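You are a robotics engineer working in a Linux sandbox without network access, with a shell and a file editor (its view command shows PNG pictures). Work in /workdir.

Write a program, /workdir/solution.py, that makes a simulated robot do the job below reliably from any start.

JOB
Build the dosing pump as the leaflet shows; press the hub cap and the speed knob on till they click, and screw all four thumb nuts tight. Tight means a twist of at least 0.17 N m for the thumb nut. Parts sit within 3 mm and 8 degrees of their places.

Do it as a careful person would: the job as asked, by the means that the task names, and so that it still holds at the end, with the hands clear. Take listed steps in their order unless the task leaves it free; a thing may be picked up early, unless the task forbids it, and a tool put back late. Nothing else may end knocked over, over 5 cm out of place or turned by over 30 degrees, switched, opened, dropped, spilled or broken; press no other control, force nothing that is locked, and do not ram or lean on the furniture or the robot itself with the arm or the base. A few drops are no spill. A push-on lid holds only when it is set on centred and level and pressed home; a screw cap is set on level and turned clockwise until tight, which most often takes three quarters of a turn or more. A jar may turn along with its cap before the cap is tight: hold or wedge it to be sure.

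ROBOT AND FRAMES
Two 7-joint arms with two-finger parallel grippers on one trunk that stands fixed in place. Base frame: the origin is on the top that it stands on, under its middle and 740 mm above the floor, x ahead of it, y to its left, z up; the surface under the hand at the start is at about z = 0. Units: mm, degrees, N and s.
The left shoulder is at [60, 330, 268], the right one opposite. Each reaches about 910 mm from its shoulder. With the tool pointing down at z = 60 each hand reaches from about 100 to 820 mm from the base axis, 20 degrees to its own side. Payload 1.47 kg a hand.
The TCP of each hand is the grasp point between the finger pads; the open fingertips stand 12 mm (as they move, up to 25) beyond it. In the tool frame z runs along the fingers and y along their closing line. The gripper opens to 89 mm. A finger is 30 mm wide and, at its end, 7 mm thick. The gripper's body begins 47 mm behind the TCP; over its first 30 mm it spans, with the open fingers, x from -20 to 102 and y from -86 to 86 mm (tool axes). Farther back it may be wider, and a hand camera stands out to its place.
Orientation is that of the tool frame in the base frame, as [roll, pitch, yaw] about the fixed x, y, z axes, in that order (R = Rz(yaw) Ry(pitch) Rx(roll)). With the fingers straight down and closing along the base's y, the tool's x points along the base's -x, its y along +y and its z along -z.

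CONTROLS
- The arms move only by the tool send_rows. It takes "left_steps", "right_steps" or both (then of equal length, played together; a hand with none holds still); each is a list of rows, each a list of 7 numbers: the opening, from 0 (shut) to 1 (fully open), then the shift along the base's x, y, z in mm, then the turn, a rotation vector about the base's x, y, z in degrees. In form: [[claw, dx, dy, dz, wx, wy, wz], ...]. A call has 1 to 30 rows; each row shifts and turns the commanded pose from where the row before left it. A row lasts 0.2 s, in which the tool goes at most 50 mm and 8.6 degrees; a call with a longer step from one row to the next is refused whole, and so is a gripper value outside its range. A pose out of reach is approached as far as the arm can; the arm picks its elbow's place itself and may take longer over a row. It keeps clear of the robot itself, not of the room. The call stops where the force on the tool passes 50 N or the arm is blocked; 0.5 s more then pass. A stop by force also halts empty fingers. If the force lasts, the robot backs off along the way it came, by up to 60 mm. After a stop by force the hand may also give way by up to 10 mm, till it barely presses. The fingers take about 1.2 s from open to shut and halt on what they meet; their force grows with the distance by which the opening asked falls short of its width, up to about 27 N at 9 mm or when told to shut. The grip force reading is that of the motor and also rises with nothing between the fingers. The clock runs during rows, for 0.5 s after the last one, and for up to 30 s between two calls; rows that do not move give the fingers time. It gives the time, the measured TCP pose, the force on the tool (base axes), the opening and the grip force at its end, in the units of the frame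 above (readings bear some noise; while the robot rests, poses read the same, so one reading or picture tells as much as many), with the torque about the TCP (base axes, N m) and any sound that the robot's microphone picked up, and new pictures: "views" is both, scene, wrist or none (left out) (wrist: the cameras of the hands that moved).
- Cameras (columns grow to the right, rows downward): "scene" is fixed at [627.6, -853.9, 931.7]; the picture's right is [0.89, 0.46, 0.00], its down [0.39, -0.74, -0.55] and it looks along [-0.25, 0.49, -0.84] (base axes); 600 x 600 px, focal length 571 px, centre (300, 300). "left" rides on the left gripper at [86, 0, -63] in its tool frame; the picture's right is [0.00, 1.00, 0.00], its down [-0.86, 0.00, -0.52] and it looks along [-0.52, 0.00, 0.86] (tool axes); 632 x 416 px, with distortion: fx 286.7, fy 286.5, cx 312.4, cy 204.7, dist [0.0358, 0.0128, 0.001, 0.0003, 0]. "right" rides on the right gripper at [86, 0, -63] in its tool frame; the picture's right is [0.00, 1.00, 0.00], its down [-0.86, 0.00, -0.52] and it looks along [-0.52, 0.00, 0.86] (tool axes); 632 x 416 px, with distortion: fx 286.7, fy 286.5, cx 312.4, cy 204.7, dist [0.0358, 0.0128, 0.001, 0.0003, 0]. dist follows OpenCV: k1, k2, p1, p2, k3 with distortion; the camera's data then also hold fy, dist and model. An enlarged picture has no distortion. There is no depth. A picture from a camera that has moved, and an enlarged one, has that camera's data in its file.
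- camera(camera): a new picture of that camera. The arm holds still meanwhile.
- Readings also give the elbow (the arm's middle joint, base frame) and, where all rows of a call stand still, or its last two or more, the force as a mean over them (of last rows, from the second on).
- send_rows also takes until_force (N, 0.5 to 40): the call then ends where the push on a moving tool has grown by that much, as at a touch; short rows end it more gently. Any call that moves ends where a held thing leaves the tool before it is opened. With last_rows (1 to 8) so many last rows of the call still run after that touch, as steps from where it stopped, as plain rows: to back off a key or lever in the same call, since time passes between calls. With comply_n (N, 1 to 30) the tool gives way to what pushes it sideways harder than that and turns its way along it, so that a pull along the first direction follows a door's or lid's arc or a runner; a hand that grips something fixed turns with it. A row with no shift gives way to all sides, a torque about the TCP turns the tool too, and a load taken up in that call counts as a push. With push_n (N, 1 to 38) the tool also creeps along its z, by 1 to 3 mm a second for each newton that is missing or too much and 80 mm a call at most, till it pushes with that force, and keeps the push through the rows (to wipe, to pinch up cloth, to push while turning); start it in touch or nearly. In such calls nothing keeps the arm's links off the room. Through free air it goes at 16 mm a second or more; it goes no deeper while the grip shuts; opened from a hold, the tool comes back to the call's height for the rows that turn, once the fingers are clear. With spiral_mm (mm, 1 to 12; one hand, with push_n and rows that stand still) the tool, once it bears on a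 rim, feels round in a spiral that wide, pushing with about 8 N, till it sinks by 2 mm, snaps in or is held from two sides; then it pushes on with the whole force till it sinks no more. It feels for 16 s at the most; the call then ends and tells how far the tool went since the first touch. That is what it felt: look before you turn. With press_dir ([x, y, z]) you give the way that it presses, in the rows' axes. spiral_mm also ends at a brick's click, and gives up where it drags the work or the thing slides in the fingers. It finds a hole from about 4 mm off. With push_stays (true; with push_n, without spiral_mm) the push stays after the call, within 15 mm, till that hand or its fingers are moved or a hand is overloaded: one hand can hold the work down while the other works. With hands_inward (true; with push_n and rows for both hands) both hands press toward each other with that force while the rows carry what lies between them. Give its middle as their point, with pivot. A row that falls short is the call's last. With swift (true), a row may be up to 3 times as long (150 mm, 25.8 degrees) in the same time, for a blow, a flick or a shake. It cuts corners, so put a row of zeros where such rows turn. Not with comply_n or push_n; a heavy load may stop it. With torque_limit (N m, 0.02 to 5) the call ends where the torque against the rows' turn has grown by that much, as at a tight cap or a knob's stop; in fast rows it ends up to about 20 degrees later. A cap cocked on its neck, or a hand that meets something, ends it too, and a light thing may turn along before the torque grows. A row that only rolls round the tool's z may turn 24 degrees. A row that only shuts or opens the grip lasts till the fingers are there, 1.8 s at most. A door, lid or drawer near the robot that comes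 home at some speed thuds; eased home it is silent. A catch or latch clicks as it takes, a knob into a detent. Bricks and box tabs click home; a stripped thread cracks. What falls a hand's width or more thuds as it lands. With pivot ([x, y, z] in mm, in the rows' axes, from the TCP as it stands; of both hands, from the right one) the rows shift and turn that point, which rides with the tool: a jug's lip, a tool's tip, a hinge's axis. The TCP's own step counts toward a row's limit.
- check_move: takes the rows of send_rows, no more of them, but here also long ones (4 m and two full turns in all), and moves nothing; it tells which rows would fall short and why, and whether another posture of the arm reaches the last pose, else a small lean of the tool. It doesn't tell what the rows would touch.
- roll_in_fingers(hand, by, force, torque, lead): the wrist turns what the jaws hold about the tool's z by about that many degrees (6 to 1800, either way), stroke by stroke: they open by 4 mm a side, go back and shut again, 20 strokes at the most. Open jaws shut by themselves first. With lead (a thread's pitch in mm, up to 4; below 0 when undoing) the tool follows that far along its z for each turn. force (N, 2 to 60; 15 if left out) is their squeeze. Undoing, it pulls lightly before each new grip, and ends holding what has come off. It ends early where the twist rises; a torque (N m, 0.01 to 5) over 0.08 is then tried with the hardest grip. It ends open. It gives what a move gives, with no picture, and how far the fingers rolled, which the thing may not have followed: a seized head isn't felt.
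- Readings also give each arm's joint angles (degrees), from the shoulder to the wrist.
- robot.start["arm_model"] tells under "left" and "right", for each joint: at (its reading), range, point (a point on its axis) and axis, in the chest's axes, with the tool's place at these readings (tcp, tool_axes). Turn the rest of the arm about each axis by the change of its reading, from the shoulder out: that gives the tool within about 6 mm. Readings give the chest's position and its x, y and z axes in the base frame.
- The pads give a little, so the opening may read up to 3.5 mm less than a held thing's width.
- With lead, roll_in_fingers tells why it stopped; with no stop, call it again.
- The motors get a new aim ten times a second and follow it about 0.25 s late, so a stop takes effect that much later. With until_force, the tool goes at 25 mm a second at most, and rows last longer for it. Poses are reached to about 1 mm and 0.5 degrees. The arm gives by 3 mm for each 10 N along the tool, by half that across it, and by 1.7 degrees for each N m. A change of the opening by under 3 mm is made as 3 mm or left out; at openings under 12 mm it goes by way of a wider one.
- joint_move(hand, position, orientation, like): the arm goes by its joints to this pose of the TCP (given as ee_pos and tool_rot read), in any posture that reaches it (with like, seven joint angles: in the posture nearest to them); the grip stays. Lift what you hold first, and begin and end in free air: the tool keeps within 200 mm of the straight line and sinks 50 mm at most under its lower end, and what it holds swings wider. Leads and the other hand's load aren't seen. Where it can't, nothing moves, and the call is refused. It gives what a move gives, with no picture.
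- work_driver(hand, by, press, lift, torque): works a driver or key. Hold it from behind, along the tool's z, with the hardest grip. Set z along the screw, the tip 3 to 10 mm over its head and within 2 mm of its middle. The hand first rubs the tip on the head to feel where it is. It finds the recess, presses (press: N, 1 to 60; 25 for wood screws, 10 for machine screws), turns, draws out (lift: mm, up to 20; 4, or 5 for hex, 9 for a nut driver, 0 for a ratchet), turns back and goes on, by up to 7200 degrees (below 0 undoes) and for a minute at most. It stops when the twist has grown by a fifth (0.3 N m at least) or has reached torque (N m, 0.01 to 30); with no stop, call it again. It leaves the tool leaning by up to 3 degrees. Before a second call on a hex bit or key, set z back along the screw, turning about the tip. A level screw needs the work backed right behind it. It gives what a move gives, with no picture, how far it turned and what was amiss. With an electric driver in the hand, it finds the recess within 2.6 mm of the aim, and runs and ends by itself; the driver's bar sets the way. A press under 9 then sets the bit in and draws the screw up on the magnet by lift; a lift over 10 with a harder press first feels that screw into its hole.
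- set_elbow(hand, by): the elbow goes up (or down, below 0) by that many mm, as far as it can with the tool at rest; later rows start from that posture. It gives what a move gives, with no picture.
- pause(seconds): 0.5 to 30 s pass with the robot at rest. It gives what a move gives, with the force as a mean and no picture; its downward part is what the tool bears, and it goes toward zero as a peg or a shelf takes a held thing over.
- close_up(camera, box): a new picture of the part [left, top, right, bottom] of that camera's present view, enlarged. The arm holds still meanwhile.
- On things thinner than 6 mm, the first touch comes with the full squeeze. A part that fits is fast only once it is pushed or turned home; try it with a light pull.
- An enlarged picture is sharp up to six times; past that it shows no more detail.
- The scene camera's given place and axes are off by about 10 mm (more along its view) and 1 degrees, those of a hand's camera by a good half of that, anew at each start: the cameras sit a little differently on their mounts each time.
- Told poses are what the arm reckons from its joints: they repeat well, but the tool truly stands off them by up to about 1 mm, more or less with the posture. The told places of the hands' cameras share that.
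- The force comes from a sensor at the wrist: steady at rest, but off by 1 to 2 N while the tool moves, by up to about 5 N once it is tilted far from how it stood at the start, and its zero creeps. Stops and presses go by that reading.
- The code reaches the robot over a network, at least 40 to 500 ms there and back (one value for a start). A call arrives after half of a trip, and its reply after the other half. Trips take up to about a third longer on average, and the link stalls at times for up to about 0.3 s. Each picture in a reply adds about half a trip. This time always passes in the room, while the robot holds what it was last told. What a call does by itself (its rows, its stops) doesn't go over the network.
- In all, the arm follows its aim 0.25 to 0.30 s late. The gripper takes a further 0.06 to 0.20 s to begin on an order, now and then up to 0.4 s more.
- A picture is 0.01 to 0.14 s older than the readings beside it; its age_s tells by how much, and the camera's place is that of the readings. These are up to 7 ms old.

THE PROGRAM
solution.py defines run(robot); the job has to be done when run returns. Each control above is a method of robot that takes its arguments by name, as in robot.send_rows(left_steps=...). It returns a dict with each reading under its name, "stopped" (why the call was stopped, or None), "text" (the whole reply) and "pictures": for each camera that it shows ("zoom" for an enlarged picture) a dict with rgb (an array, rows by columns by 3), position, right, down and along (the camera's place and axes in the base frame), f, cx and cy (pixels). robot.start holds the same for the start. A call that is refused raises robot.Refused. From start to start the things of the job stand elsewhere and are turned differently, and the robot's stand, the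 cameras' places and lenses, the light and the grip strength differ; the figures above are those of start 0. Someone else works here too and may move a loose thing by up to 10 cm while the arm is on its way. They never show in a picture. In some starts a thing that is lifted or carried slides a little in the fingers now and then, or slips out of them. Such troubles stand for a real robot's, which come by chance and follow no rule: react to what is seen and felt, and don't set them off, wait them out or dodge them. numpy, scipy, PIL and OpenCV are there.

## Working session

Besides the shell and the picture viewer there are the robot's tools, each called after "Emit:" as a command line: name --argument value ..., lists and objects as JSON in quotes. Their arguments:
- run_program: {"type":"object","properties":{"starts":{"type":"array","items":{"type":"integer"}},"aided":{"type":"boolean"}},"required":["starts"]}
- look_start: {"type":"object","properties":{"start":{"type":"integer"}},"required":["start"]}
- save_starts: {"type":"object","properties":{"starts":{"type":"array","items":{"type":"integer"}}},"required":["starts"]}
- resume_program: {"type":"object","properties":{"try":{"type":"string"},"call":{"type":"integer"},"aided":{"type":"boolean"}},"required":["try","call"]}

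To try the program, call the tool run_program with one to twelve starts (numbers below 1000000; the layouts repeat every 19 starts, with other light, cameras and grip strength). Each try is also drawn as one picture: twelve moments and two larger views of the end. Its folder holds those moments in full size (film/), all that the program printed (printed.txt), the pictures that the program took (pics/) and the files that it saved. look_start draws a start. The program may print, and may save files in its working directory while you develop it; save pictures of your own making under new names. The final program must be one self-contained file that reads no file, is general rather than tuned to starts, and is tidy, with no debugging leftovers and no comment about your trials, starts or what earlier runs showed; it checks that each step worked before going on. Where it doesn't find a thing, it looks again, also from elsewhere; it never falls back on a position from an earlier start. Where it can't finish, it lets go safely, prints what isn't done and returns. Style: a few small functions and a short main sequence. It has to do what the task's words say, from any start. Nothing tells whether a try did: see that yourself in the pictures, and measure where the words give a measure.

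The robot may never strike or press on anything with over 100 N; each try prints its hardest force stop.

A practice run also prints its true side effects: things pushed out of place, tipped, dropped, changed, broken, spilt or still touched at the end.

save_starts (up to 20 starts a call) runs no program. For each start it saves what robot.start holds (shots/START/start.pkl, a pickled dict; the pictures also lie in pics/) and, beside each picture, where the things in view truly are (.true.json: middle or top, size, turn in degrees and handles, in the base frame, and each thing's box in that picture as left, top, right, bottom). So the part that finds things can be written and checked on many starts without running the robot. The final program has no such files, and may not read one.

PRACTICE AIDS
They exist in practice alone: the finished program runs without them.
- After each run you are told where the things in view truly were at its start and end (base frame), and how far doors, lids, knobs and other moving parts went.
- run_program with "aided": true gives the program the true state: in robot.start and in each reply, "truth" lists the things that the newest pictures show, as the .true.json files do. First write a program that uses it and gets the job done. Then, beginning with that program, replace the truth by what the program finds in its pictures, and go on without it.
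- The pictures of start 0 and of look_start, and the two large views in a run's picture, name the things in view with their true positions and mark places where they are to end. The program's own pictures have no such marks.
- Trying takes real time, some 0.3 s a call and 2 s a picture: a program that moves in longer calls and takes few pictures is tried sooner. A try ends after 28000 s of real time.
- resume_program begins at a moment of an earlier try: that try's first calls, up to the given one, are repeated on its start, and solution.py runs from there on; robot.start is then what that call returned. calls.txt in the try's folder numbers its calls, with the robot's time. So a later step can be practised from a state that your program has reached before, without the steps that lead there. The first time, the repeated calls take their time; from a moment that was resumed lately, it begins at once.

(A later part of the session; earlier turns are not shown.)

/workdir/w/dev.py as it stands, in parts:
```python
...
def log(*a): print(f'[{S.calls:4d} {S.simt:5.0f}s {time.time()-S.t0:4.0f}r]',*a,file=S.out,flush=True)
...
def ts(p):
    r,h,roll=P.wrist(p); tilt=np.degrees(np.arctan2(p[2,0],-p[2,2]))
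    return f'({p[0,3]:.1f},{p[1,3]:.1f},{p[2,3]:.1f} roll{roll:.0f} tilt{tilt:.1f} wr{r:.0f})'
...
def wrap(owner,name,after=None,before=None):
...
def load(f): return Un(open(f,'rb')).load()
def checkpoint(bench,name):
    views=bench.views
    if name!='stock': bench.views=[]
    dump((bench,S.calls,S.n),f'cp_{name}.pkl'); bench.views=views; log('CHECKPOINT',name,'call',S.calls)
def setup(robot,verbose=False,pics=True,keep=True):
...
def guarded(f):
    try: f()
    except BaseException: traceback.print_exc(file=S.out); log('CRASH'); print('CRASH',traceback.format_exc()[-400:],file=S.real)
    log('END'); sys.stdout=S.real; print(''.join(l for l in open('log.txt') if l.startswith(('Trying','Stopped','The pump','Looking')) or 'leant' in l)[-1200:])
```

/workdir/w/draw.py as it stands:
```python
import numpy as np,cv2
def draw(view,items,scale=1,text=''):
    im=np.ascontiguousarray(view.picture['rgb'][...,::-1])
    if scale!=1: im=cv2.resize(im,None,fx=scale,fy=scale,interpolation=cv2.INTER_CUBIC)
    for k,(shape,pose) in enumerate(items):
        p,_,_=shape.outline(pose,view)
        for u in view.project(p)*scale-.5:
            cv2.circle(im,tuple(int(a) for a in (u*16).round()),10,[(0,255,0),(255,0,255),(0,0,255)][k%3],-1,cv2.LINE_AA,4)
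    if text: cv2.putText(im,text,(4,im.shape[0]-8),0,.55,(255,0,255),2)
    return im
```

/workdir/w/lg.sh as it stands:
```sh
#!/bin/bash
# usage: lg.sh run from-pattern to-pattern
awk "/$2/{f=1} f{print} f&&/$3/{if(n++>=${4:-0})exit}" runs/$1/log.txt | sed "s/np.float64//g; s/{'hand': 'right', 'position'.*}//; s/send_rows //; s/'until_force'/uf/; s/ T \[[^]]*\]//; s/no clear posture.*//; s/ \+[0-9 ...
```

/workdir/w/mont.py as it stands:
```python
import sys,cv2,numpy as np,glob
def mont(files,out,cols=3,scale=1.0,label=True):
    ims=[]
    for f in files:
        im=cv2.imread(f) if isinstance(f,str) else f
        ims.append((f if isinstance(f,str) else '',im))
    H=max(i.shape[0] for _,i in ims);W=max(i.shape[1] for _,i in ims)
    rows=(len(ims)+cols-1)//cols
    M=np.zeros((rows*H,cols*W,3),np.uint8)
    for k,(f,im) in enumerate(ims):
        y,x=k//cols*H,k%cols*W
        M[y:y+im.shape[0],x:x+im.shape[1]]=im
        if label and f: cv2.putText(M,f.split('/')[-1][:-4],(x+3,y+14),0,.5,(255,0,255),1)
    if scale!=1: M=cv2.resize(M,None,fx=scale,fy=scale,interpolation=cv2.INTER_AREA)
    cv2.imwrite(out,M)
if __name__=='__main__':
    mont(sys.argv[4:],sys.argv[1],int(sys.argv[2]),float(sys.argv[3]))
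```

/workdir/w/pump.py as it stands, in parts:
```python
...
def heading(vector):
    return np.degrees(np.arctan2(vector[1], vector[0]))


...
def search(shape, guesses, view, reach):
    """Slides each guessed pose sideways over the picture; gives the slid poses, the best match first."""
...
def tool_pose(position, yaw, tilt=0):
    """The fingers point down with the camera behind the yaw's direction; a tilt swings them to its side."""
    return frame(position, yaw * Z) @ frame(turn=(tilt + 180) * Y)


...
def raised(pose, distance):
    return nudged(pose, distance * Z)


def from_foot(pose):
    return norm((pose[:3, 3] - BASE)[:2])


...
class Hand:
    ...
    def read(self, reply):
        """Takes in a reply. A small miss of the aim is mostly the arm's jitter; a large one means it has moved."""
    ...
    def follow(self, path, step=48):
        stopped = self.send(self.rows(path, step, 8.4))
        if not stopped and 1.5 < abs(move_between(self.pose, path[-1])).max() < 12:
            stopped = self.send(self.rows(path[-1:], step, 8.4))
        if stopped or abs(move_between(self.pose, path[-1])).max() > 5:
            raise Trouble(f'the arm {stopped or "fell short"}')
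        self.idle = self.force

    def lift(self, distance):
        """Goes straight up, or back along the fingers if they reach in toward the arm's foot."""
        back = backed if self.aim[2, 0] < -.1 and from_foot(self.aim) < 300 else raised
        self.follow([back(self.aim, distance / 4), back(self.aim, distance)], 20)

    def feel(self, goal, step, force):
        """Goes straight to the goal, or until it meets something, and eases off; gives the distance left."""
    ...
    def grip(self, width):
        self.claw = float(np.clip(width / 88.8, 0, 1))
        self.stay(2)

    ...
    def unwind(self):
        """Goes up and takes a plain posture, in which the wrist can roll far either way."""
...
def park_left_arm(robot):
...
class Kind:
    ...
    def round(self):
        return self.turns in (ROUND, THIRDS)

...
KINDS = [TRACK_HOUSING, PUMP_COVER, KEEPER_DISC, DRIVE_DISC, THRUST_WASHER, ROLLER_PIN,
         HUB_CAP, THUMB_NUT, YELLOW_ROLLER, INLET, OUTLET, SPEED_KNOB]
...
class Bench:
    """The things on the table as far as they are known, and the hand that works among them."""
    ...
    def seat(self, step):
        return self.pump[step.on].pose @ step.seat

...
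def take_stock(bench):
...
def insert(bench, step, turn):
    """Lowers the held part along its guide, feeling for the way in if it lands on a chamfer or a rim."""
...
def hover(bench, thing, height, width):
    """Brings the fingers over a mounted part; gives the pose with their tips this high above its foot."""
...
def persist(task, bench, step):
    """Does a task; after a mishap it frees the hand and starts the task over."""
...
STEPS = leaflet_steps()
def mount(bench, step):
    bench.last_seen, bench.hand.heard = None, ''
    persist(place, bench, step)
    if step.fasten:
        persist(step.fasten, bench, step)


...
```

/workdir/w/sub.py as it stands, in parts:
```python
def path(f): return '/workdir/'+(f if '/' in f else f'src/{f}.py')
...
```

```bash
cd /workdir; W=200 w/lg.sh 039_start142 "STEP 11" "END" | grep -v "check:" | cut -c1-230 | head -90
```

```text
[ 411   679s] === STEP 11 inlet fitting
[ 414   681s] direct inlet fitting (721.1,-566.2,0.5 y26.2 l0.0) ('pick', '(725.6,-575.2,34.6 roll136 tilt-0.0 wr709)', 'turn', 0)
[ 417   686s]   travel -> (725.9,-575.4,96.0 roll136 tilt-0.2 wr710) [-18.  62.  -6.  44.   5.  75.  42.]
[ 418   686s]   fit#168 FITTING (721.0,-566.8,0.5 y26.1 l0.0) d=[-0.13 -0.59 -0.  ] t=[ 0.    0.   -0.08] share=0.75 spread=0.74 len=234
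[ 420   690s]   n=6 {uf: 6} [ 725.6 -575.8   33.2] w 23.8 F [ 0.5  0.2 -0.3] 
[ 420   690s]   feel left 1.4 off goal [ 0.18 -0.   -1.4 ] [ 0.22 -0.   -0.14]
[ 422   694s] taken w 18.0 hold [-10.09   0.    32.7 ] nominal [-10.    0.   34.1]
[ 424   699s]   n=26 {} [ 300.6 -505.5  196.5] w 0.0 F [ 0.3  0.1 -0.5] heard: thud | stopped in row 24 (right hand): the held thing left the tool; the commanded pose is now the measured one
Trying again, since the part has slipped out of the fingers.
[ 430   707s]   joint_move n=0  [ 399.1 -578.   339.7] w 6.1 F [ 0.4  0.3 -0.7] J [-35. -12.  -1. 111.   0.  80.   0.] 
[ 432   710s]   travel -> (300.5,-504.9,140.1 roll180 tilt-0.4 wr299) [-34. -27.  -2. 158.  -1.  50.   1.]
[ 433   710s]   fit#169 FITTING (311.8,-474.5,9.3 y23.7 l90.0) d=[-0.83 22.74 -5.7 ] t=[ 18.58 -88.6   18.58] share=0.22 spread=0.18 len=335
[ 433   710s]   fit#170 FITTING (263.0,-493.7,13.0 y-54.5 l84.2) d=[-23.1   14.37   3.9 ] t=[  59.33 -168.32   -0.64] share=0.25 spread=0.22 len=342
[ 433   710s]   fit#171 FITTING (263.1,-493.8,13.3 y-53.5 l83.6) d=[ 0.16 -0.18  0.38] t=[ 0.19 -0.52 -0.3 ] share=0.26 spread=0.23 len=340
[ 433   710s] examine inlet fitting [ 300.4  -505.5     0.48] -> None
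[ 436   724s]   set_elbow n=0 {'hand': 'right', 'by': 100} [ 309.3 -424.3  225.9] w 6.1 F [ 0.2  0.3 -1.2] J [-21. -45.  14. 156. -11.  67.  89.] OOR: row 1
[ 436   724s]   travel -> (309.3,-424.3,225.9 roll82 tilt20.0 wr261) [-21. -45.  14. 156. -11.  67.  89.]
[ 440   733s]   set_elbow n=0 {'hand': 'right', 'by': 100} [ 225.3 -538.3  226.1] w 6.1 F [ 0.7  0.4 -0.7] J [-50. -46. -15. 156.  10.  67. -88.] 
[ 440   733s]   travel -> (225.3,-538.3,226.1 roll278 tilt19.9 wr259) [-50. -46. -15. 156.  10.  67. -88.]
[ 444   740s]   set_elbow n=0 {'hand': 'right', 'by': 100} [ 232.1 -242.6  144.2] w 6.1 F [ 0.3  0.3 -0.6] J [ 11. -34.  16. 159.   7.  74.  -7.] OOR: row 1
[ 444   740s]   travel -> (232.1,-242.6,144.2 roll180 tilt-20.1 wr296) [ 11. -34.  16. 159.   7.  74.  -7.]
[ 445   740s]   fit#172 FITTING (196.1,-254.5,16.9 y-44.0 l90.0) d=[12.13 18.14  4.6 ] t=[-85.16  34.37 -34.37] share=0.26 spread=0.22 len=308
[ 445   740s]   fit#173 FITTING (211.4,-252.0,21.3 y-44.3 l90.0) d=[ 5.15 18.43 -5.7 ] t=[-34.67 -85.07 -34.67] share=0.25 spread=0.25 len=337
[ 445   740s]   fit#174 FITTING (198.7,-251.4,23.6 y-44.6 l101.1) d=[15.02 21.34 -0.65] t=[ 28.66 -36.51 167.05] share=0.31 spread=0.26 len=271
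[ 445   740s]   fit#175 FITTING (184.1,-236.4,25.5 y58.3 l99.7) d=[ -3.36  13.08 -14.02] t=[  -9.13 -122.77   16.95] share=0.32 spread=0.31 len=289
[ 445   740s]   fit#176 FITTING (183.9,-236.5,25.2 y58.2 l99.7) d=[-0.22 -0.13 -0.28] t=[-0.01 -0.03 -0.01] share=0.32 spread=0.30 len=279
[ 445   740s] examine inlet fitting [ 194.   -262.2    12.48] -> None
[ 447   761s]   travel -> (470.2,-532.7,151.2 roll180 tilt0.0 wr458) [-18.   3.  -8. 127.   1.  50.  -0.]
[ 448   761s]   fit#177 FITTING (473.1,-543.5,16.9 y138.2 l90.0) d=[ -6.13 -20.41   4.6 ] t=[ -39.32 -102.92  102.92] share=0.15 spread=0.15 len=309
[ 448   761s]   fit#178 FITTING (456.1,-565.1,28.9 y-50.3 l90.0) d=[ -2.38 -21.98   4.6 ] t=[-83.65  39.28 -39.28] share=0.14 spread=0.14 len=316
[ 448   761s]   fit#179 FITTING (498.4,-525.5,20.3 y137.1 l81.4) d=[18.45 -0.97  1.17] t=[ -8.29  -9.43 176.59] share=0.33 spread=0.27 len=314
[ 448   761s]   fit#180 FITTING (499.0,-525.5,23.8 y-69.1 l81.5) d=[ 17.46  -0.1  -10.77] t=[  90.8  -74.4 -113.7] share=0.31 spread=0.28 len=340
[ 448   761s]   fit#181 FITTING (499.2,-525.6,24.1 y-67.6 l81.6) d=[ 0.13 -0.09  0.2 ] t=[-0.82 -0.88  0.16] share=0.32 spread=0.29 len=338
[ 448   761s] examine inlet fitting [ 469.6  -533.9    12.48] -> None
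[ 450   780s]   travel -> (633.4,-371.9,151.3 roll180 tilt-0.2 wr576) [-6. 24.  2. 98. -1. 58.  0.]
[ 451   780s]   fit#182 FITTING (655.0,-397.5,9.3 y-44.4 l90.0) d=[  9.34 -17.84  -5.7 ] t=[-34.71 -85.06 -34.71] share=0.22 spread=0.18 len=276
[ 451   780s]   fit#183 FITTING (658.7,-394.2,28.9 y47.1 l90.0) d=[ 14.67 -12.97   4.6 ] t=[-84.43 -36.82  36.82] share=0.22 spread=0.21 len=288
[ 451   780s]   fit#184 FITTING (606.4,-358.0,26.0 y-129.3 l109.9) d=[-16.13   3.71  10.56] t=[ -55.01 -115.35  113.84] share=0.44 spread=0.30 len=217
[ 451   780s]   fit#185 FITTING (638.9,-375.5,38.8 y-137.8 l109.2) d=[ 15.19 -14.96   0.98] t=[ 21.62 -46.89 160.53] share=0.35 spread=0.34 len=279
[ 451   780s]   fit#186 FITTING (639.0,-375.4,39.1 y-137.8 l108.4) d=[0.14 0.06 0.55] t=[-0.55 -0.52  0.05] share=0.34 spread=0.31 len=233
[ 451   780s] examine inlet fitting [ 633.4  -371.4    12.48] -> None
[ 453   799s]   travel -> (252.4,-261.9,132.1 roll180 tilt-20.0 wr307) [  8. -30.  12. 159.   5.  70.  -5.]
[ 454   799s]   fit#187 FITTING (218.3,-266.3,9.3 y45.4 l90.0) d=[19.55 18.63 -5.7 ] t=[-35.48  84.83  35.48] share=0.31 spread=0.24 len=339
[ 454   799s]   fit#188 FITTING (222.7,-285.6,21.3 y101.4 l90.0) d=[11.58  5.7  -5.7 ] t=[-77.58  63.52  77.58] share=0.23 spread=0.21 len=344
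[ 454   799s]   fit#189 FITTING (223.2,-264.3,16.8 y-52.3 l93.8) d=[23.99 21.16  2.39] t=[-29.99  -9.58 -54.61] share=0.28 spread=0.23 len=336
[ 454   799s]   fit#190 FITTING (220.1,-286.1,31.1 y11.9 l89.7) d=[7.28 4.81 7.2 ] t=[ -6.86 -63.66 -10.95] share=0.26 spread=0.23 len=314
[ 454   799s]   fit#191 FITTING (218.3,-266.3,9.3 y45.4 l90.0) d=[ 0. -0.  0.] t=[-0. -0. -0.] share=0.31 spread=0.24 len=339
[ 454   799s] examine inlet fitting [ 210.9  -276.5     0.48] -> None
[ 456   818s]   travel -> (244.3,-540.0,133.1 roll180 tilt-19.9 wr382) [-27. -14. -21. 145.  -4.  68.   4.]
[ 457   818s]   fit#192 FITTING (198.9,-489.7,29.5 y129.0 l180.0) d=[-20.6   16.55  -0.  ] t=[ 77.53 162.45   0.  ] share=0.44 spread=0.27 len=229
[ 457   818s]   fit#193 FITTING (202.1,-494.7,91.3 y36.4 l180.0) d=[-16.89  15.39   0.  ] t=[171.02  56.15   0.  ] share=0.38 spread=0.29 len=23
[ 457   818s]   fit#194 FITTING (237.4,-482.4,18.3 y129.6 l90.6) d=[ 9.5  15.48  3.65] t=[ -83.49 -116.84  101.17] share=0.36 spread=0.32 len=267
[ 457   818s]   fit#195 FITTING (234.6,-484.8,72.5 y-53.8 l84.4) d=[  5.74  13.87 -10.14] t=[-97.67  59.6    2.05] share=0.29 spread=0.29 len=67
[ 457   818s]   fit#196 FITTING (237.7,-482.7,18.8 y129.5 l90.4) d=[ 0.38 -0.44  0.43] t=[2.56 2.4  0.01] share=0.37 spread=0.33 len=262
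[ 459   836s]   travel -> (238.1,-447.9,188.3 roll77 tilt20.1 wr212) [-32. -59.  18. 168.  -5.  69.  88.]
[ 460   836s]   fit#197 FITTING (205.7,-500.3,9.3 y-66.3 l90.0) d=[-20.01  19.78  -5.7 ] t=[-51.51 -78.9  -51.51] share=0.40 spread=0.29 len=258
[ 460   836s]   fit#198 FITTING (234.4,-479.1,78.7 y113.7 l90.0) d=[ 3.73 22.94  4.6 ] t=[-56.38 -86.36  86.36] share=0.43 spread=0.42 len=188
[ 460   836s]   fit#199 FITTING (234.0,-478.8,14.3 y113.0 l89.7) d=[ 4.33 20.93  3.73] t=[-40.62  -7.92   2.39] share=0.57 spread=0.52 len=154
[ 460   836s]   fit#200 FITTING (237.7,-486.6,75.7 y113.1 l89.8) d=[ 8.05 13.11 -0.5 ] t=[129.17  53.65  10.99] share=0.37 spread=0.36 len=301
[ 460   836s]   fit#201 FITTING (237.1,-481.9,18.0 y129.7 l90.5) d=[-0.25  0.36 -0.36] t=[2.13 1.88 0.21] share=0.27 spread=0.26 len=437
[ 460   836s]   fit#202 FITTING (234.0,-478.8,14.1 y113.1 l89.8) d=[ 0.    0.01 -0.19] t=[ 0.09 -0.01 -0.05] share=0.35 spread=0.34 len=225
[ 460   836s] examine inlet fitting [ 217.4  -507.9     0.48] -> None
[ 462   854s]   travel -> (269.5,-529.9,132.4 roll180 tilt-20.2 wr393) [-25. -11. -19. 143.  -3.  68.   3.]
[ 463   854s]   fit#203 FITTING (203.2,-474.6,9.3 y140.6 l90.0) d=[-22.04  18.36  -5.7 ] t=[104.49 -37.39 104.49] share=0.40 spread=0.29 len=187
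[ 463   854s]   fit#204 FITTING (249.9,-516.4,91.3 y46.8 l180.0) d=[  9.77 -14.47   0.  ] t=[165.16  71.56   0.  ] share=0.34 spread=0.32 len=115
[ 463   854s]   fit#205 FITTING (216.2,-519.4,118.3 y0.0 l0.0) d=[-21.99 -21.99   0.  ] t=[0. 0. 0.] share=0.00 spread=0.00 len=0
[ 463   854s]   fit#206 FITTING (224.6,-494.8,17.4 y53.5 l74.8) d=[-23.6   14.12   8.02] t=[ 48.1  -36.82 -16.92] share=0.43 spread=0.36 len=151
[ 463   854s]   fit#207 FITTING (249.7,-515.7,91.1 y41.1 l158.8) d=[ 14.02 -16.93  -5.48] t=[ 114.07 -122.47    7.46] share=0.46 spread=0.39 len=148
[ 463   854s]   fit#208 FITTING (216.2,-514.2,120.1 y0.0 l22.0) d=[-21.99 -21.99   0.  ] t=[0. 0. 0.] share=0.00 spread=0.00 len=0
[ 463   854s]   fit#209 FITTING (249.6,-515.5,90.9 y41.0 l158.8) d=[-0.17  0.15 -0.2 ] t=[-0.01 -0.04 -0.04] share=0.46 spread=0.39 len=149
[ 465   877s]   travel -> (252.8,-439.0,188.9 roll79 tilt19.8 wr217) [-29. -57.  18. 167.  -5.  67.  87.]
[ 466   877s]   fit#210 FITTING (204.2,-491.3,16.9 y-68.0 l90.0) d=[-20.57  14.23   4.6 ] t=[-78.29  52.85 -52.85] share=0.43 spread=0.43 len=80
[ 466   877s]   fit#211 FITTING (213.3,-487.2,71.1 y-156.4 l90.0) d=[-12.64  21.2   -5.7 ] t=[-114.28  -23.88 -114.28] share=0.33 spread=0.25 len=237
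[ 466   877s]   fit#212 FITTING (253.5,-477.0,127.1 y31.7 l90.0) d=[ 4.39 13.17 -5.7 ] t=[ 24.85 -87.49  24.85] share=0.28 spread=0.27 len=250
[ 466   877s]   fit#213 FITTING (229.4,-476.2,18.7 y116.2 l84.7) d=[-22.22  19.01   7.19] t=[39.18 28.15  5.9 ] share=0.68 spread=0.62 len=132
[ 466   877s]   fit#214 FITTING (249.4,-515.5,90.9 y41.0 l160.0) d=[-0.52  0.43 -0.28] t=[0.74 0.85 0.01] share=0.26 spread=0.23 len=418
[ 466   877s]   fit#215 FITTING (229.3,-476.3,17.9 y116.3 l84.7) d=[-0.03 -0.12 -0.8 ] t=[0.43 0.19 0.03] share=0.49 spread=0.44 len=204
[ 466   877s] noted inlet fitting (229.3,-476.3,17.9 y116.3 l84.7)
[ 466   877s] examine inlet fitting [ 238.2  -500.1     0.48] -> ('inlet fitting', array([ 215.95, -481.21,   21.76]), '(229.3,-476.3,17.9 y116.3 l84.7)')
[ 467   891s] direct inlet fitting (229.3,-476.3,17.9 y116.3 l84.7) None
[ 468   891s] righting inlet fitting (229.3,-476.3,17.9 y116.3 l84.7) ('pick', '(192.2,-506.6,25.1 roll324 tilt68.0 wr376)', 'w', (30.6), 'tipping', 0, 'cost', (6.3))
[ 471   902s]   travel -> (215.6,-480.6,206.8 roll180 tilt0.1 wr216) [-22. -58. -18. 161. -16.  76.  16.]
[ 472   902s]   fit#216 FITTING (236.6,-472.8,17.9 y117.4 l84.7) d=[7.36 3.23 0.  ] t=[0.   0.   1.12] share=0.87 spread=0.45 len=33
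[ 476   907s]   set_elbow n=0 {'hand': 'right', 'by': 100} [ -46.8 -735.9  340.1] w 36.7 F [ 0.6  0.7 -0.2] J [-80. -12. -22. 110.  -5.  81.   4.] OOR: row 1
[ 476   907s]   travel -> (-46.8,-735.9,340.1 roll180 tilt-0.2 wr421) [-80. -12. -22. 110.  -5.  81.   4.]
[ 479   911s]   joint_move n=0  [ -45.6 -736.2  340.1] w 36.7 F [ 0.9  0.7 -0.2] J [-100.  -11.   -4.  111.   -1.   81.    1.] 
[ 481   918s]   travel -> (152.1,-545.0,46.8 roll329 tilt68.3 wr423) [ -88.   26.  -12.  136.   37.   86. -173.]
[ 483   922s]   n=7 {uf: 6} [ 195.4 -507.7   26.2] w 37.1 F [0.9 1.7 0.4] stopped in row 7 TOUCH
[ 483   922s]   feel left 6.1 off goal [-4.64 -3.85  1.11] [0.33 0.04 0.03]
Trying again, since something is in the way of the inlet fitting.
```

View /workdir/runs/039_start142/film.png

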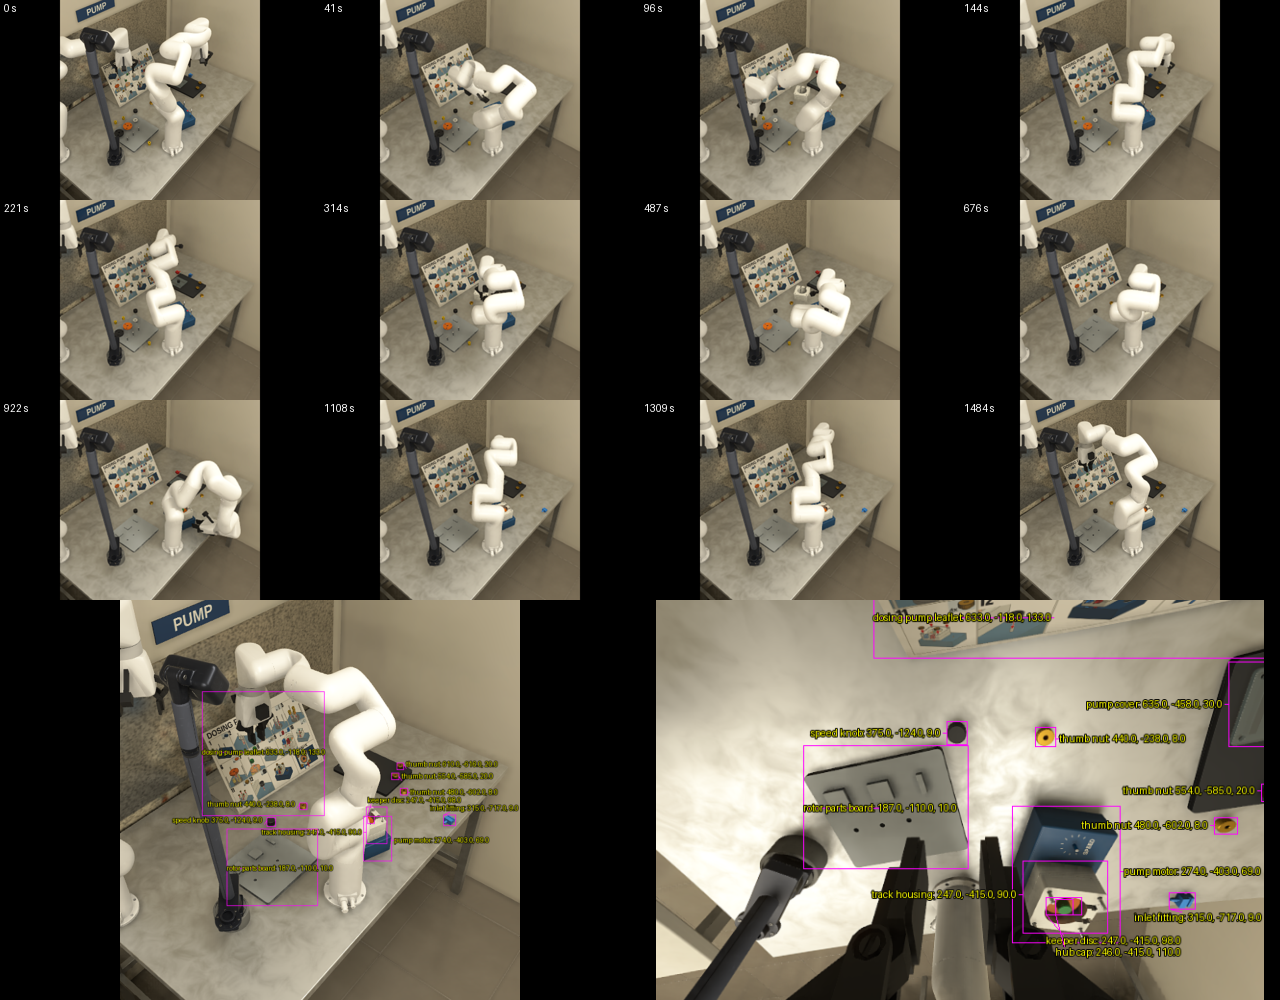

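```bash
cd /workdir; cat w/wide.py; cat > w/t_a.py <<'E'
import sys; sys.path.insert(0,'/workdir/w')
from dev import *
import mont,glob
R='/workdir/runs/039_start142/'
fs=[f for f in sorted(glob.glob(R+'view*.pkl')) if 436<=int(f[-8:-4])<=442]
ims=[load(f)[0].picture['rgb'][...,::-1] for f in fs]+[cv2.imread(R+f'fit{n}.jpg') for n in (213,215)]
mont.mont(ims,'/workdir/w/m1.png',2)
E
python3 w/t_a.py
```

```text
import sys; sys.path.insert(0,'/workdir/w')
from dev import *
import glob,mont
d,a,b=sys.argv[1],int(sys.argv[2]),int(sys.argv[3]); allv='all' in sys.argv
ims=[]
for f in sorted(glob.glob(f'/workdir/runs/{d}/view*.pkl')):
    if a<=int(f[-8:-4])<=b:
        im=load(f)[0].picture['rgb'][...,::-1].copy()
        if im.shape[1]==632 and im.shape[0]==416 or allv:
            im=cv2.resize(im,None,fx=416/im.shape[0],fy=416/im.shape[0]); cv2.putText(im,f[-8:-4],(5,18),0,.6,(255,0,255),2); ims.append(im)
print(len(ims)); mont.mont(ims[:12],'/workdir/w/m1.png',3)
```

View /workdir/w/m1.png

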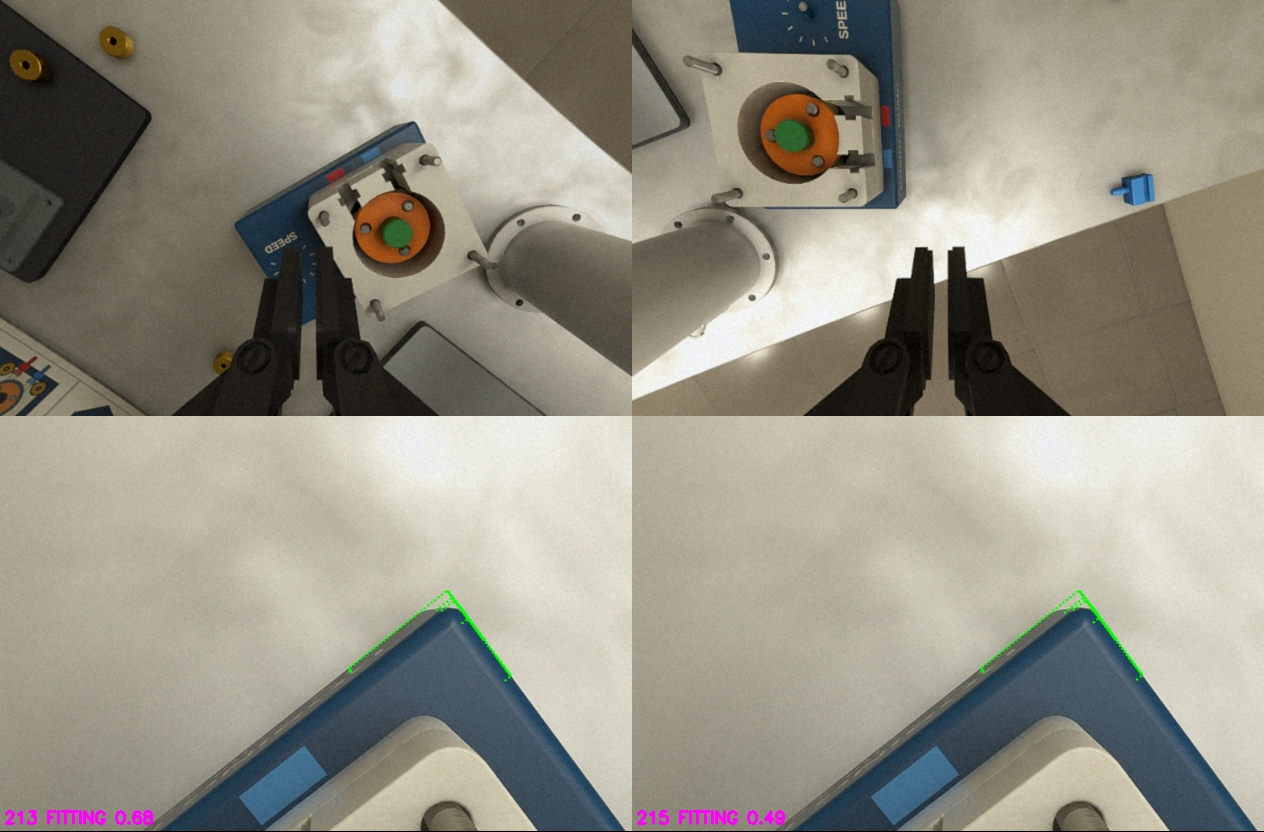

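```bash
cd /workdir; python3 - <<'E'
import glob,re
for f in sorted(glob.glob('runs/03*/log.txt')+glob.glob('runs/02[89]*/log.txt')):
    L=open(f).read().split('\n'); step=''; taken=''; direct=''
    for i,l in enumerate(L):
        if '=== STEP' in l: step=l.split('STEP')[1]
        if 'taken w' in l: taken=l[:14]
        if ' direct ' in l or 'righting' in l: direct=re.search(r'\(([^)]*)\)',l).group(1)
        if 'left the tool' in l:
            pos=re.search(r'n=(\d+) \{.*?\} \[([^\]]*)\]',l); row=re.search(r'row (\d+)',l)
            nxt=next((m for m in L[i:] if 'noted' in m or 'CHECKPOINT' in m or 'Stopped' in m),'')
            print(f[5:-8],step,'| from',direct,taken,'| at',l[:14],pos and pos.groups(),row and row.group(1),'thud' in l,'|',nxt[:14],nxt[20:90])
E
```

```text
028_start67  5 roller | from 186.6,72.7,0.2 y0.2 l0.0 [ 230   375s   | at [ 232   378s   ('14', ' 309.4 -145.3  216.5') 10 True | [ 252   414s   noted roller (296.2,-82.6,12.2 y-0.0 l0.0)
028_start67  5 roller | from 186.6,72.7,0.2 y0.2 l0.0 [ 230   375s   | at Trying again,  None 10 False | [ 252   414s   noted roller (296.2,-82.6,12.2 y-0.0 l0.0)
032_start104  12 outlet fitting | from 522.8,-309.0,9.0 y2.4 l90.0 [ 444   649s 1 | at [ 448   654s 1 ('15', ' 399.1 -576.6  339.6') 15 True | [ 465   678s 1 noted outlet fitting (334.2,-554.7,9.0 y-18.4 l90.0)
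032_start104  12 outlet fitting | from 522.8,-309.0,9.0 y2.4 l90.0 [ 444   649s 1 | at Trying again,  None 15 False | [ 465   678s 1 noted outlet fitting (334.2,-554.7,9.0 y-18.4 l90.0)
032_start110  17 thumb nut | from 724.9,-406.4,0.1 y-0.4 l0.0 [ 604  1092s 1 | at [ 606  1095s 1 ('13', ' 524.  -336.1  211.7') 8 True | [ 624  1125s 1 noted thumb nut (598.6,-357.7,0.1 y-0.1 l0.0)
032_start110  17 thumb nut | from 724.9,-406.4,0.1 y-0.4 l0.0 [ 604  1092s 1 | at Trying again,  None 8 False | [ 624  1125s 1 noted thumb nut (598.6,-357.7,0.1 y-0.1 l0.0)
032_start99  2 roller pin | from 395.9,-622.3,-0.4 y-0.4 l0.0 [ 585   832s 1 | at [ 588   833s 1 ('2', ' 396.1 -622.9   97.7') 1 False | [ 618   868s 1 noted track housing (445.8,-231.5,-0.4 y-38.5 l0.0)
032_start99  2 roller pin | from 395.9,-622.3,-0.4 y-0.4 l0.0 [ 585   832s 1 | at Trying again,  None 1 False | [ 618   868s 1 noted track housing (445.8,-231.5,-0.4 y-38.5 l0.0)
035_start118  0 thrust washer | from 255.3,-121.9,21.6 y0.0 l0.0 [ 136   274s   | at [ 138   276s   ('18', ' 280.  -206.4  182.5') 5 False | Stopped, since hrust washer was not found. Not done: thrust washer, drive disc, rolle
035_start118  0 thrust washer | from 255.3,-121.9,21.6 y0.0 l0.0 [ 136   274s   | at Trying again,  None 5 False | Stopped, since hrust washer was not found. Not done: thrust washer, drive disc, rolle
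035_start121  0 thrust washer | from 275.5,-119.9,20.4 y-0.3 l0.0 [ 138   293s   | at [ 145   306s   ('8', ' 410.3 -318.   136.1') 6 False | [ 167   338s   noted thrust washer (409.1,-317.5,62.3 y-0.3 l3.9)
035_start121  0 thrust washer | from 275.5,-119.9,20.4 y-0.3 l0.0 [ 138   293s   | at [ 146   307s   ('4', ' 410.4 -317.9  136.1') 2 False | [ 167   338s   noted thrust washer (409.1,-317.5,62.3 y-0.3 l3.9)
038_start142  4 roller pin | from 193.8,-137.9,4.5 y0.2 l0.0 [ 222   375s   | at [ 224   376s   ('25', ' 198.3 -135.1  112.6') 1 False | [ 320   591s   noted roller pin (120.5,-111.6,14.7 y26.7 l75.1)
039_start127  12 outlet fitting | from 596.1,-332.8,0.7 y55.5 l0.0 [ 500   796s 1 | at [ 502   797s 1 ('26', ' 556.7 -338.   152. ') 5 False | [ 524   841s 1 noted outlet fitting (621.0,-348.3,11.3 y-171.2 l91.7)
039_start127  17 thumb nut | from 424.0,-650.8,0.7 y0.1 l0.0 [ 964  1652s 2 | at [ 966  1654s 2 ('25', ' 425.5 -570.7  187.5') 7 True | [ 975  1665s 2 noted thumb nut (426.6,-593.0,0.7 y-0.0 l0.0)
039_start131  14 thumb nut | from 563.7,-390.5,0.2 y-0.0 l0.0 [ 697  1105s 1 | at [ 699  1106s 1 ('18', ' 562.2 -388.9   94.9') 1 False | [ 708  1118s 1 noted thumb nut (554.2,-397.6,0.2 y-0.7 l0.0)
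039_start137  11 inlet fitting | from 606.1,-549.6,11.5 y-133.7 l0.0 [ 449   788s 1 | at [ 500   869s 1 ('4', ' 598.6 -543.1  105.5') 4 False | [ 512   892s 1 noted inlet fitting (599.1,-543.3,11.5 y-132.9 l0.0)
039_start142  11 inlet fitting | from 721.1,-566.2,0.5 y26.2 l0.0 [ 422   694s   | at [ 424   699s   ('26', ' 300.6 -505.5  196.5') 24 True | [ 466   877s 1 noted inlet fitting (229.3,-476.3,17.9 y116.3 l84.7)
```

```bash
cd /workdir; cat > solution.py <<'E'
import sys; sys.path.insert(0,'/workdir/w')
from dev import *
def run(robot):
    robot=setup(robot,verbose=False)
    def main():
        b=P.Bench(robot); h=b.hand; P.park_left_arm(robot)
        P.KINDS[:]=[P.TRACK_HOUSING,P.PUMP_COVER,P.THUMB_NUT,P.YELLOW_ROLLER]
        P.take_stock(b); checkpoint(b,'stock')
        for i in (10,13): log('=== STEP',i); P.mount(b,P.STEPS[i])
        def yaw(st):
            r=robot.camera(camera='right'); p=b.pump[st].middle
            t=min((t for t in r['truth'] if t['name']=='thumb nut'),key=lambda t:P.norm(np.array(t['centre'])-p)); return t
        near=P.from_foot(b.seat(P.STEPS[16]))<135
        if near:
            st=P.STEPS[16]; P.persist(P.place,b,st); checkpoint(b,'placed')
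            pose=P.hover(b,b.pump[st],6,25); checkpoint(b,'hover'); log(ts(pose))
            for roll in (180,150,120,210):
                try:
                    goal=P.tool_pose(pose[:3,3],P.heading(pose[:3,3]-P.BASE)+roll)
                    h.follow([P.raised(goal,30)]); h.feel(goal,5,6); log(roll,ts(h.pose),h.joints)
                    for by in (400,100):
                        r=robot.roll_in_fingers(hand='right',by=by,force=20,torque=.24,lead=1); h.read(r); h.aim=h.pose; log(yaw(st))
                    h.grip(33); h.lift(30)
                except P.Trouble as e: log('trouble',e)
        else:
            for st in P.STEPS[14:16]:
                P.mount(b,st); checkpoint(b,'tight'); 
                h.feel(P.hover(b,b.pump[st],6,25),5,6); log(yaw(st)); h.grip(0); y0=P.heading(h.pose[:,0])
                for d,n in ((-1.2,30),(1.5,40)):
                    for k in range(n):
                        r=robot.send_rows(right_steps=[[0,0,0,0,0,0,d]]); h.read(r); t=yaw(st)
                        log('TWIST',round(P.wrap(y0-P.heading(h.pose[:,0])),1),r['right_wrist_torque'][2],h.width,t['yaw'],t['centre'])
                h.aim=h.pose; h.grip(31); h.lift(60); h.unwind()
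    guarded(main)
E
```

```text
(no output)
```

Emit:
run_program --starts '[137,128]' --aided true

```text
start 137: the program ran to its end; ended at 259 s after 152 calls; force stops 0; side effects: none; picture: runs/040_start137/film.png
truly, at the start (base frame, mm): pump motor middle [261.0, -340.0, 69.0], turned 35.0 degrees; thrust washer middle [255.0, -122.0, 22.0], turned -46.0 degrees; drive disc middle [155.0, -17.0, 25.0], turned -46.0 degrees; roller pin middle [105.0, -65.0, 22.0], turned -46.0 degrees; roller middle [302.0, -15.0, 10.0], turned 16.0 degrees; roller pin middle [139.0, -101.0, 22.0], turned -46.0 degrees; roller middle [284.0, 26.0, 10.0], turned 76.0 degrees; roller pin middle [174.0, -138.0, 22.0], turned -46.0 degrees; roller middle [75.0, -216.0, 10.0], turned 63.0 degrees; keeper disc middle [207.0, -71.0, 24.0], turned -46.0 degrees; track housing middle [446.0, -232.0, 28.0], turned -38.0 degrees; inlet fitting middle [603.0, -547.0, 27.0], turned -134.0 degrees; outlet fitting middle [735.0, -585.0, 15.0], turned -135.0 degrees; pump cover middle [653.0, -438.0, 30.0], turned -46.0 degrees; hub cap middle [398.0, -140.0, 7.0], turned 66.0 degrees; speed knob middle [138.0, -254.0, 9.0], turned 48.0 degrees
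truly, at the end (base frame, mm): pump motor middle [261.0, -340.0, 69.0], turned 35.0 degrees; thrust washer middle [255.0, -122.0, 22.0], turned -46.0 degrees; drive disc middle [155.0, -17.0, 25.0], turned -46.0 degrees; roller pin middle [105.0, -65.0, 22.0], turned -46.0 degrees; roller middle [302.0, -15.0, 10.0], turned 16.0 degrees; roller pin middle [139.0, -101.0, 22.0], turned -46.0 degrees; roller middle [284.0, 26.0, 10.0], turned 76.0 degrees; roller pin middle [174.0, -138.0, 22.0], turned -46.0 degrees; roller middle [75.0, -216.0, 10.0], turned 63.0 degrees; keeper disc middle [207.0, -71.0, 24.0], turned -46.0 degrees; track housing middle [237.0, -357.0, 90.0], turned 35.0 degrees; inlet fitting middle [603.0, -547.0, 27.0], turned -134.0 degrees; outlet fitting middle [735.0, -585.0, 15.0], turned -135.0 degrees; pump cover middle [237.0, -357.0, 128.0], turned -55.0 degrees; hub cap middle [398.0, -140.0, 7.0], turned 66.0 degrees; speed knob middle [138.0, -254.0, 9.0], turned 48.0 degrees
CRASH s(hand='right',by=by,force=20,torque=.24,lead=1); h.read(r); h.aim=h.pose; log(yaw(st))
                                                                                                         ~~~^^^^
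  File "solution.py", line 12, in yaw
    t=min((t for t in r['truth'] if t['name']=='thumb nut'),key=lambda t:P.norm(np.array(t['centre'])-p)); return t
ValueError: min() iterable argument is empty

start 128: the program ran to its end; ended at 438 s after 202 calls; force stops 0; side effects: dp nut is still touched; picture: runs/040_start128/film.png
truly, at the start (base frame, mm): pump motor middle [322.0, -311.0, 69.0], turned -49.0 degrees; thrust washer middle [276.0, -120.0, 22.0], turned -45.0 degrees; drive disc middle [173.0, -18.0, 25.0], turned -45.0 degrees; roller middle [325.0, -148.0, 10.0], turned 71.0 degrees; roller middle [363.0, -165.0, 10.0], turned -81.0 degrees; keeper disc middle [226.0, -71.0, 24.0], turned -45.0 degrees; track housing middle [455.0, -456.0, 28.0], turned -48.0 degrees; inlet fitting middle [639.0, -333.0, 15.0], turned 148.0 degrees; outlet fitting middle [615.0, -567.0, 27.0], turned -135.0 degrees; pump cover middle [634.0, -479.0, 30.0], turned -43.0 degrees; hub cap middle [173.0, -168.0, 19.0], turned -42.0 degrees; thumb nut middle [559.0, -396.0, 8.0], turned -69.0 degrees; thumb nut middle [523.0, -312.0, 8.0], turned -51.0 degrees; thumb nut middle [720.0, -528.0, 20.0], turned -40.0 degrees; thumb nut middle [709.0, -627.0, 8.0], turned 26.0 degrees; dosing pump leaflet middle [487.0, -70.0, 133.0], turned -44.0 degrees
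truly, at the end (base frame, mm): pump motor middle [322.0, -311.0, 69.0], turned -49.0 degrees; thrust washer middle [276.0, -120.0, 22.0], turned -45.0 degrees; drive disc middle [173.0, -18.0, 25.0], turned -45.0 degrees; roller pin middle [124.0, -67.0, 22.0], turned -45.0 degrees; roller middle [88.0, -2.0, 10.0], turned 50.0 degrees; roller pin middle [159.0, -102.0, 22.0], turned -45.0 degrees; roller middle [325.0, -148.0, 10.0], turned 71.0 degrees; roller pin middle [194.0, -138.0, 22.0], turned -45.0 degrees; roller middle [363.0, -165.0, 10.0], turned -81.0 degrees; keeper disc middle [226.0, -71.0, 24.0], turned -45.0 degrees; track housing middle [302.0, -288.0, 90.0], turned -49.0 degrees; inlet fitting middle [639.0, -333.0, 15.0], turned 148.0 degrees; pump cover middle [302.0, -288.0, 128.0], turned 42.0 degrees; hub cap middle [173.0, -168.0, 19.0], turned -42.0 degrees; speed knob middle [219.0, -371.0, 9.0], turned -55.0 degrees; thumb nut middle [559.0, -396.0, 8.0], turned -69.0 degrees
CRASH         ~^^
  File "solution.py", line 31, in main
    r=robot.send_rows(right_steps=[[0,0,0,0,0,0,d]]); h.read(r); t=yaw(st)
                                                                   ~~~^^^^
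  File "solution.py", line 12, in yaw
    t=min((t for t in r['truth'] if t['name']=='thumb nut'),key=lambda t:P.norm(np.array(t['centre'])-p)); return t
ValueError: min() iterable argument is empty

Trying again, since the cover has shifted in the fingers.
Trying again, since the part has slipped out of the fingers.
```

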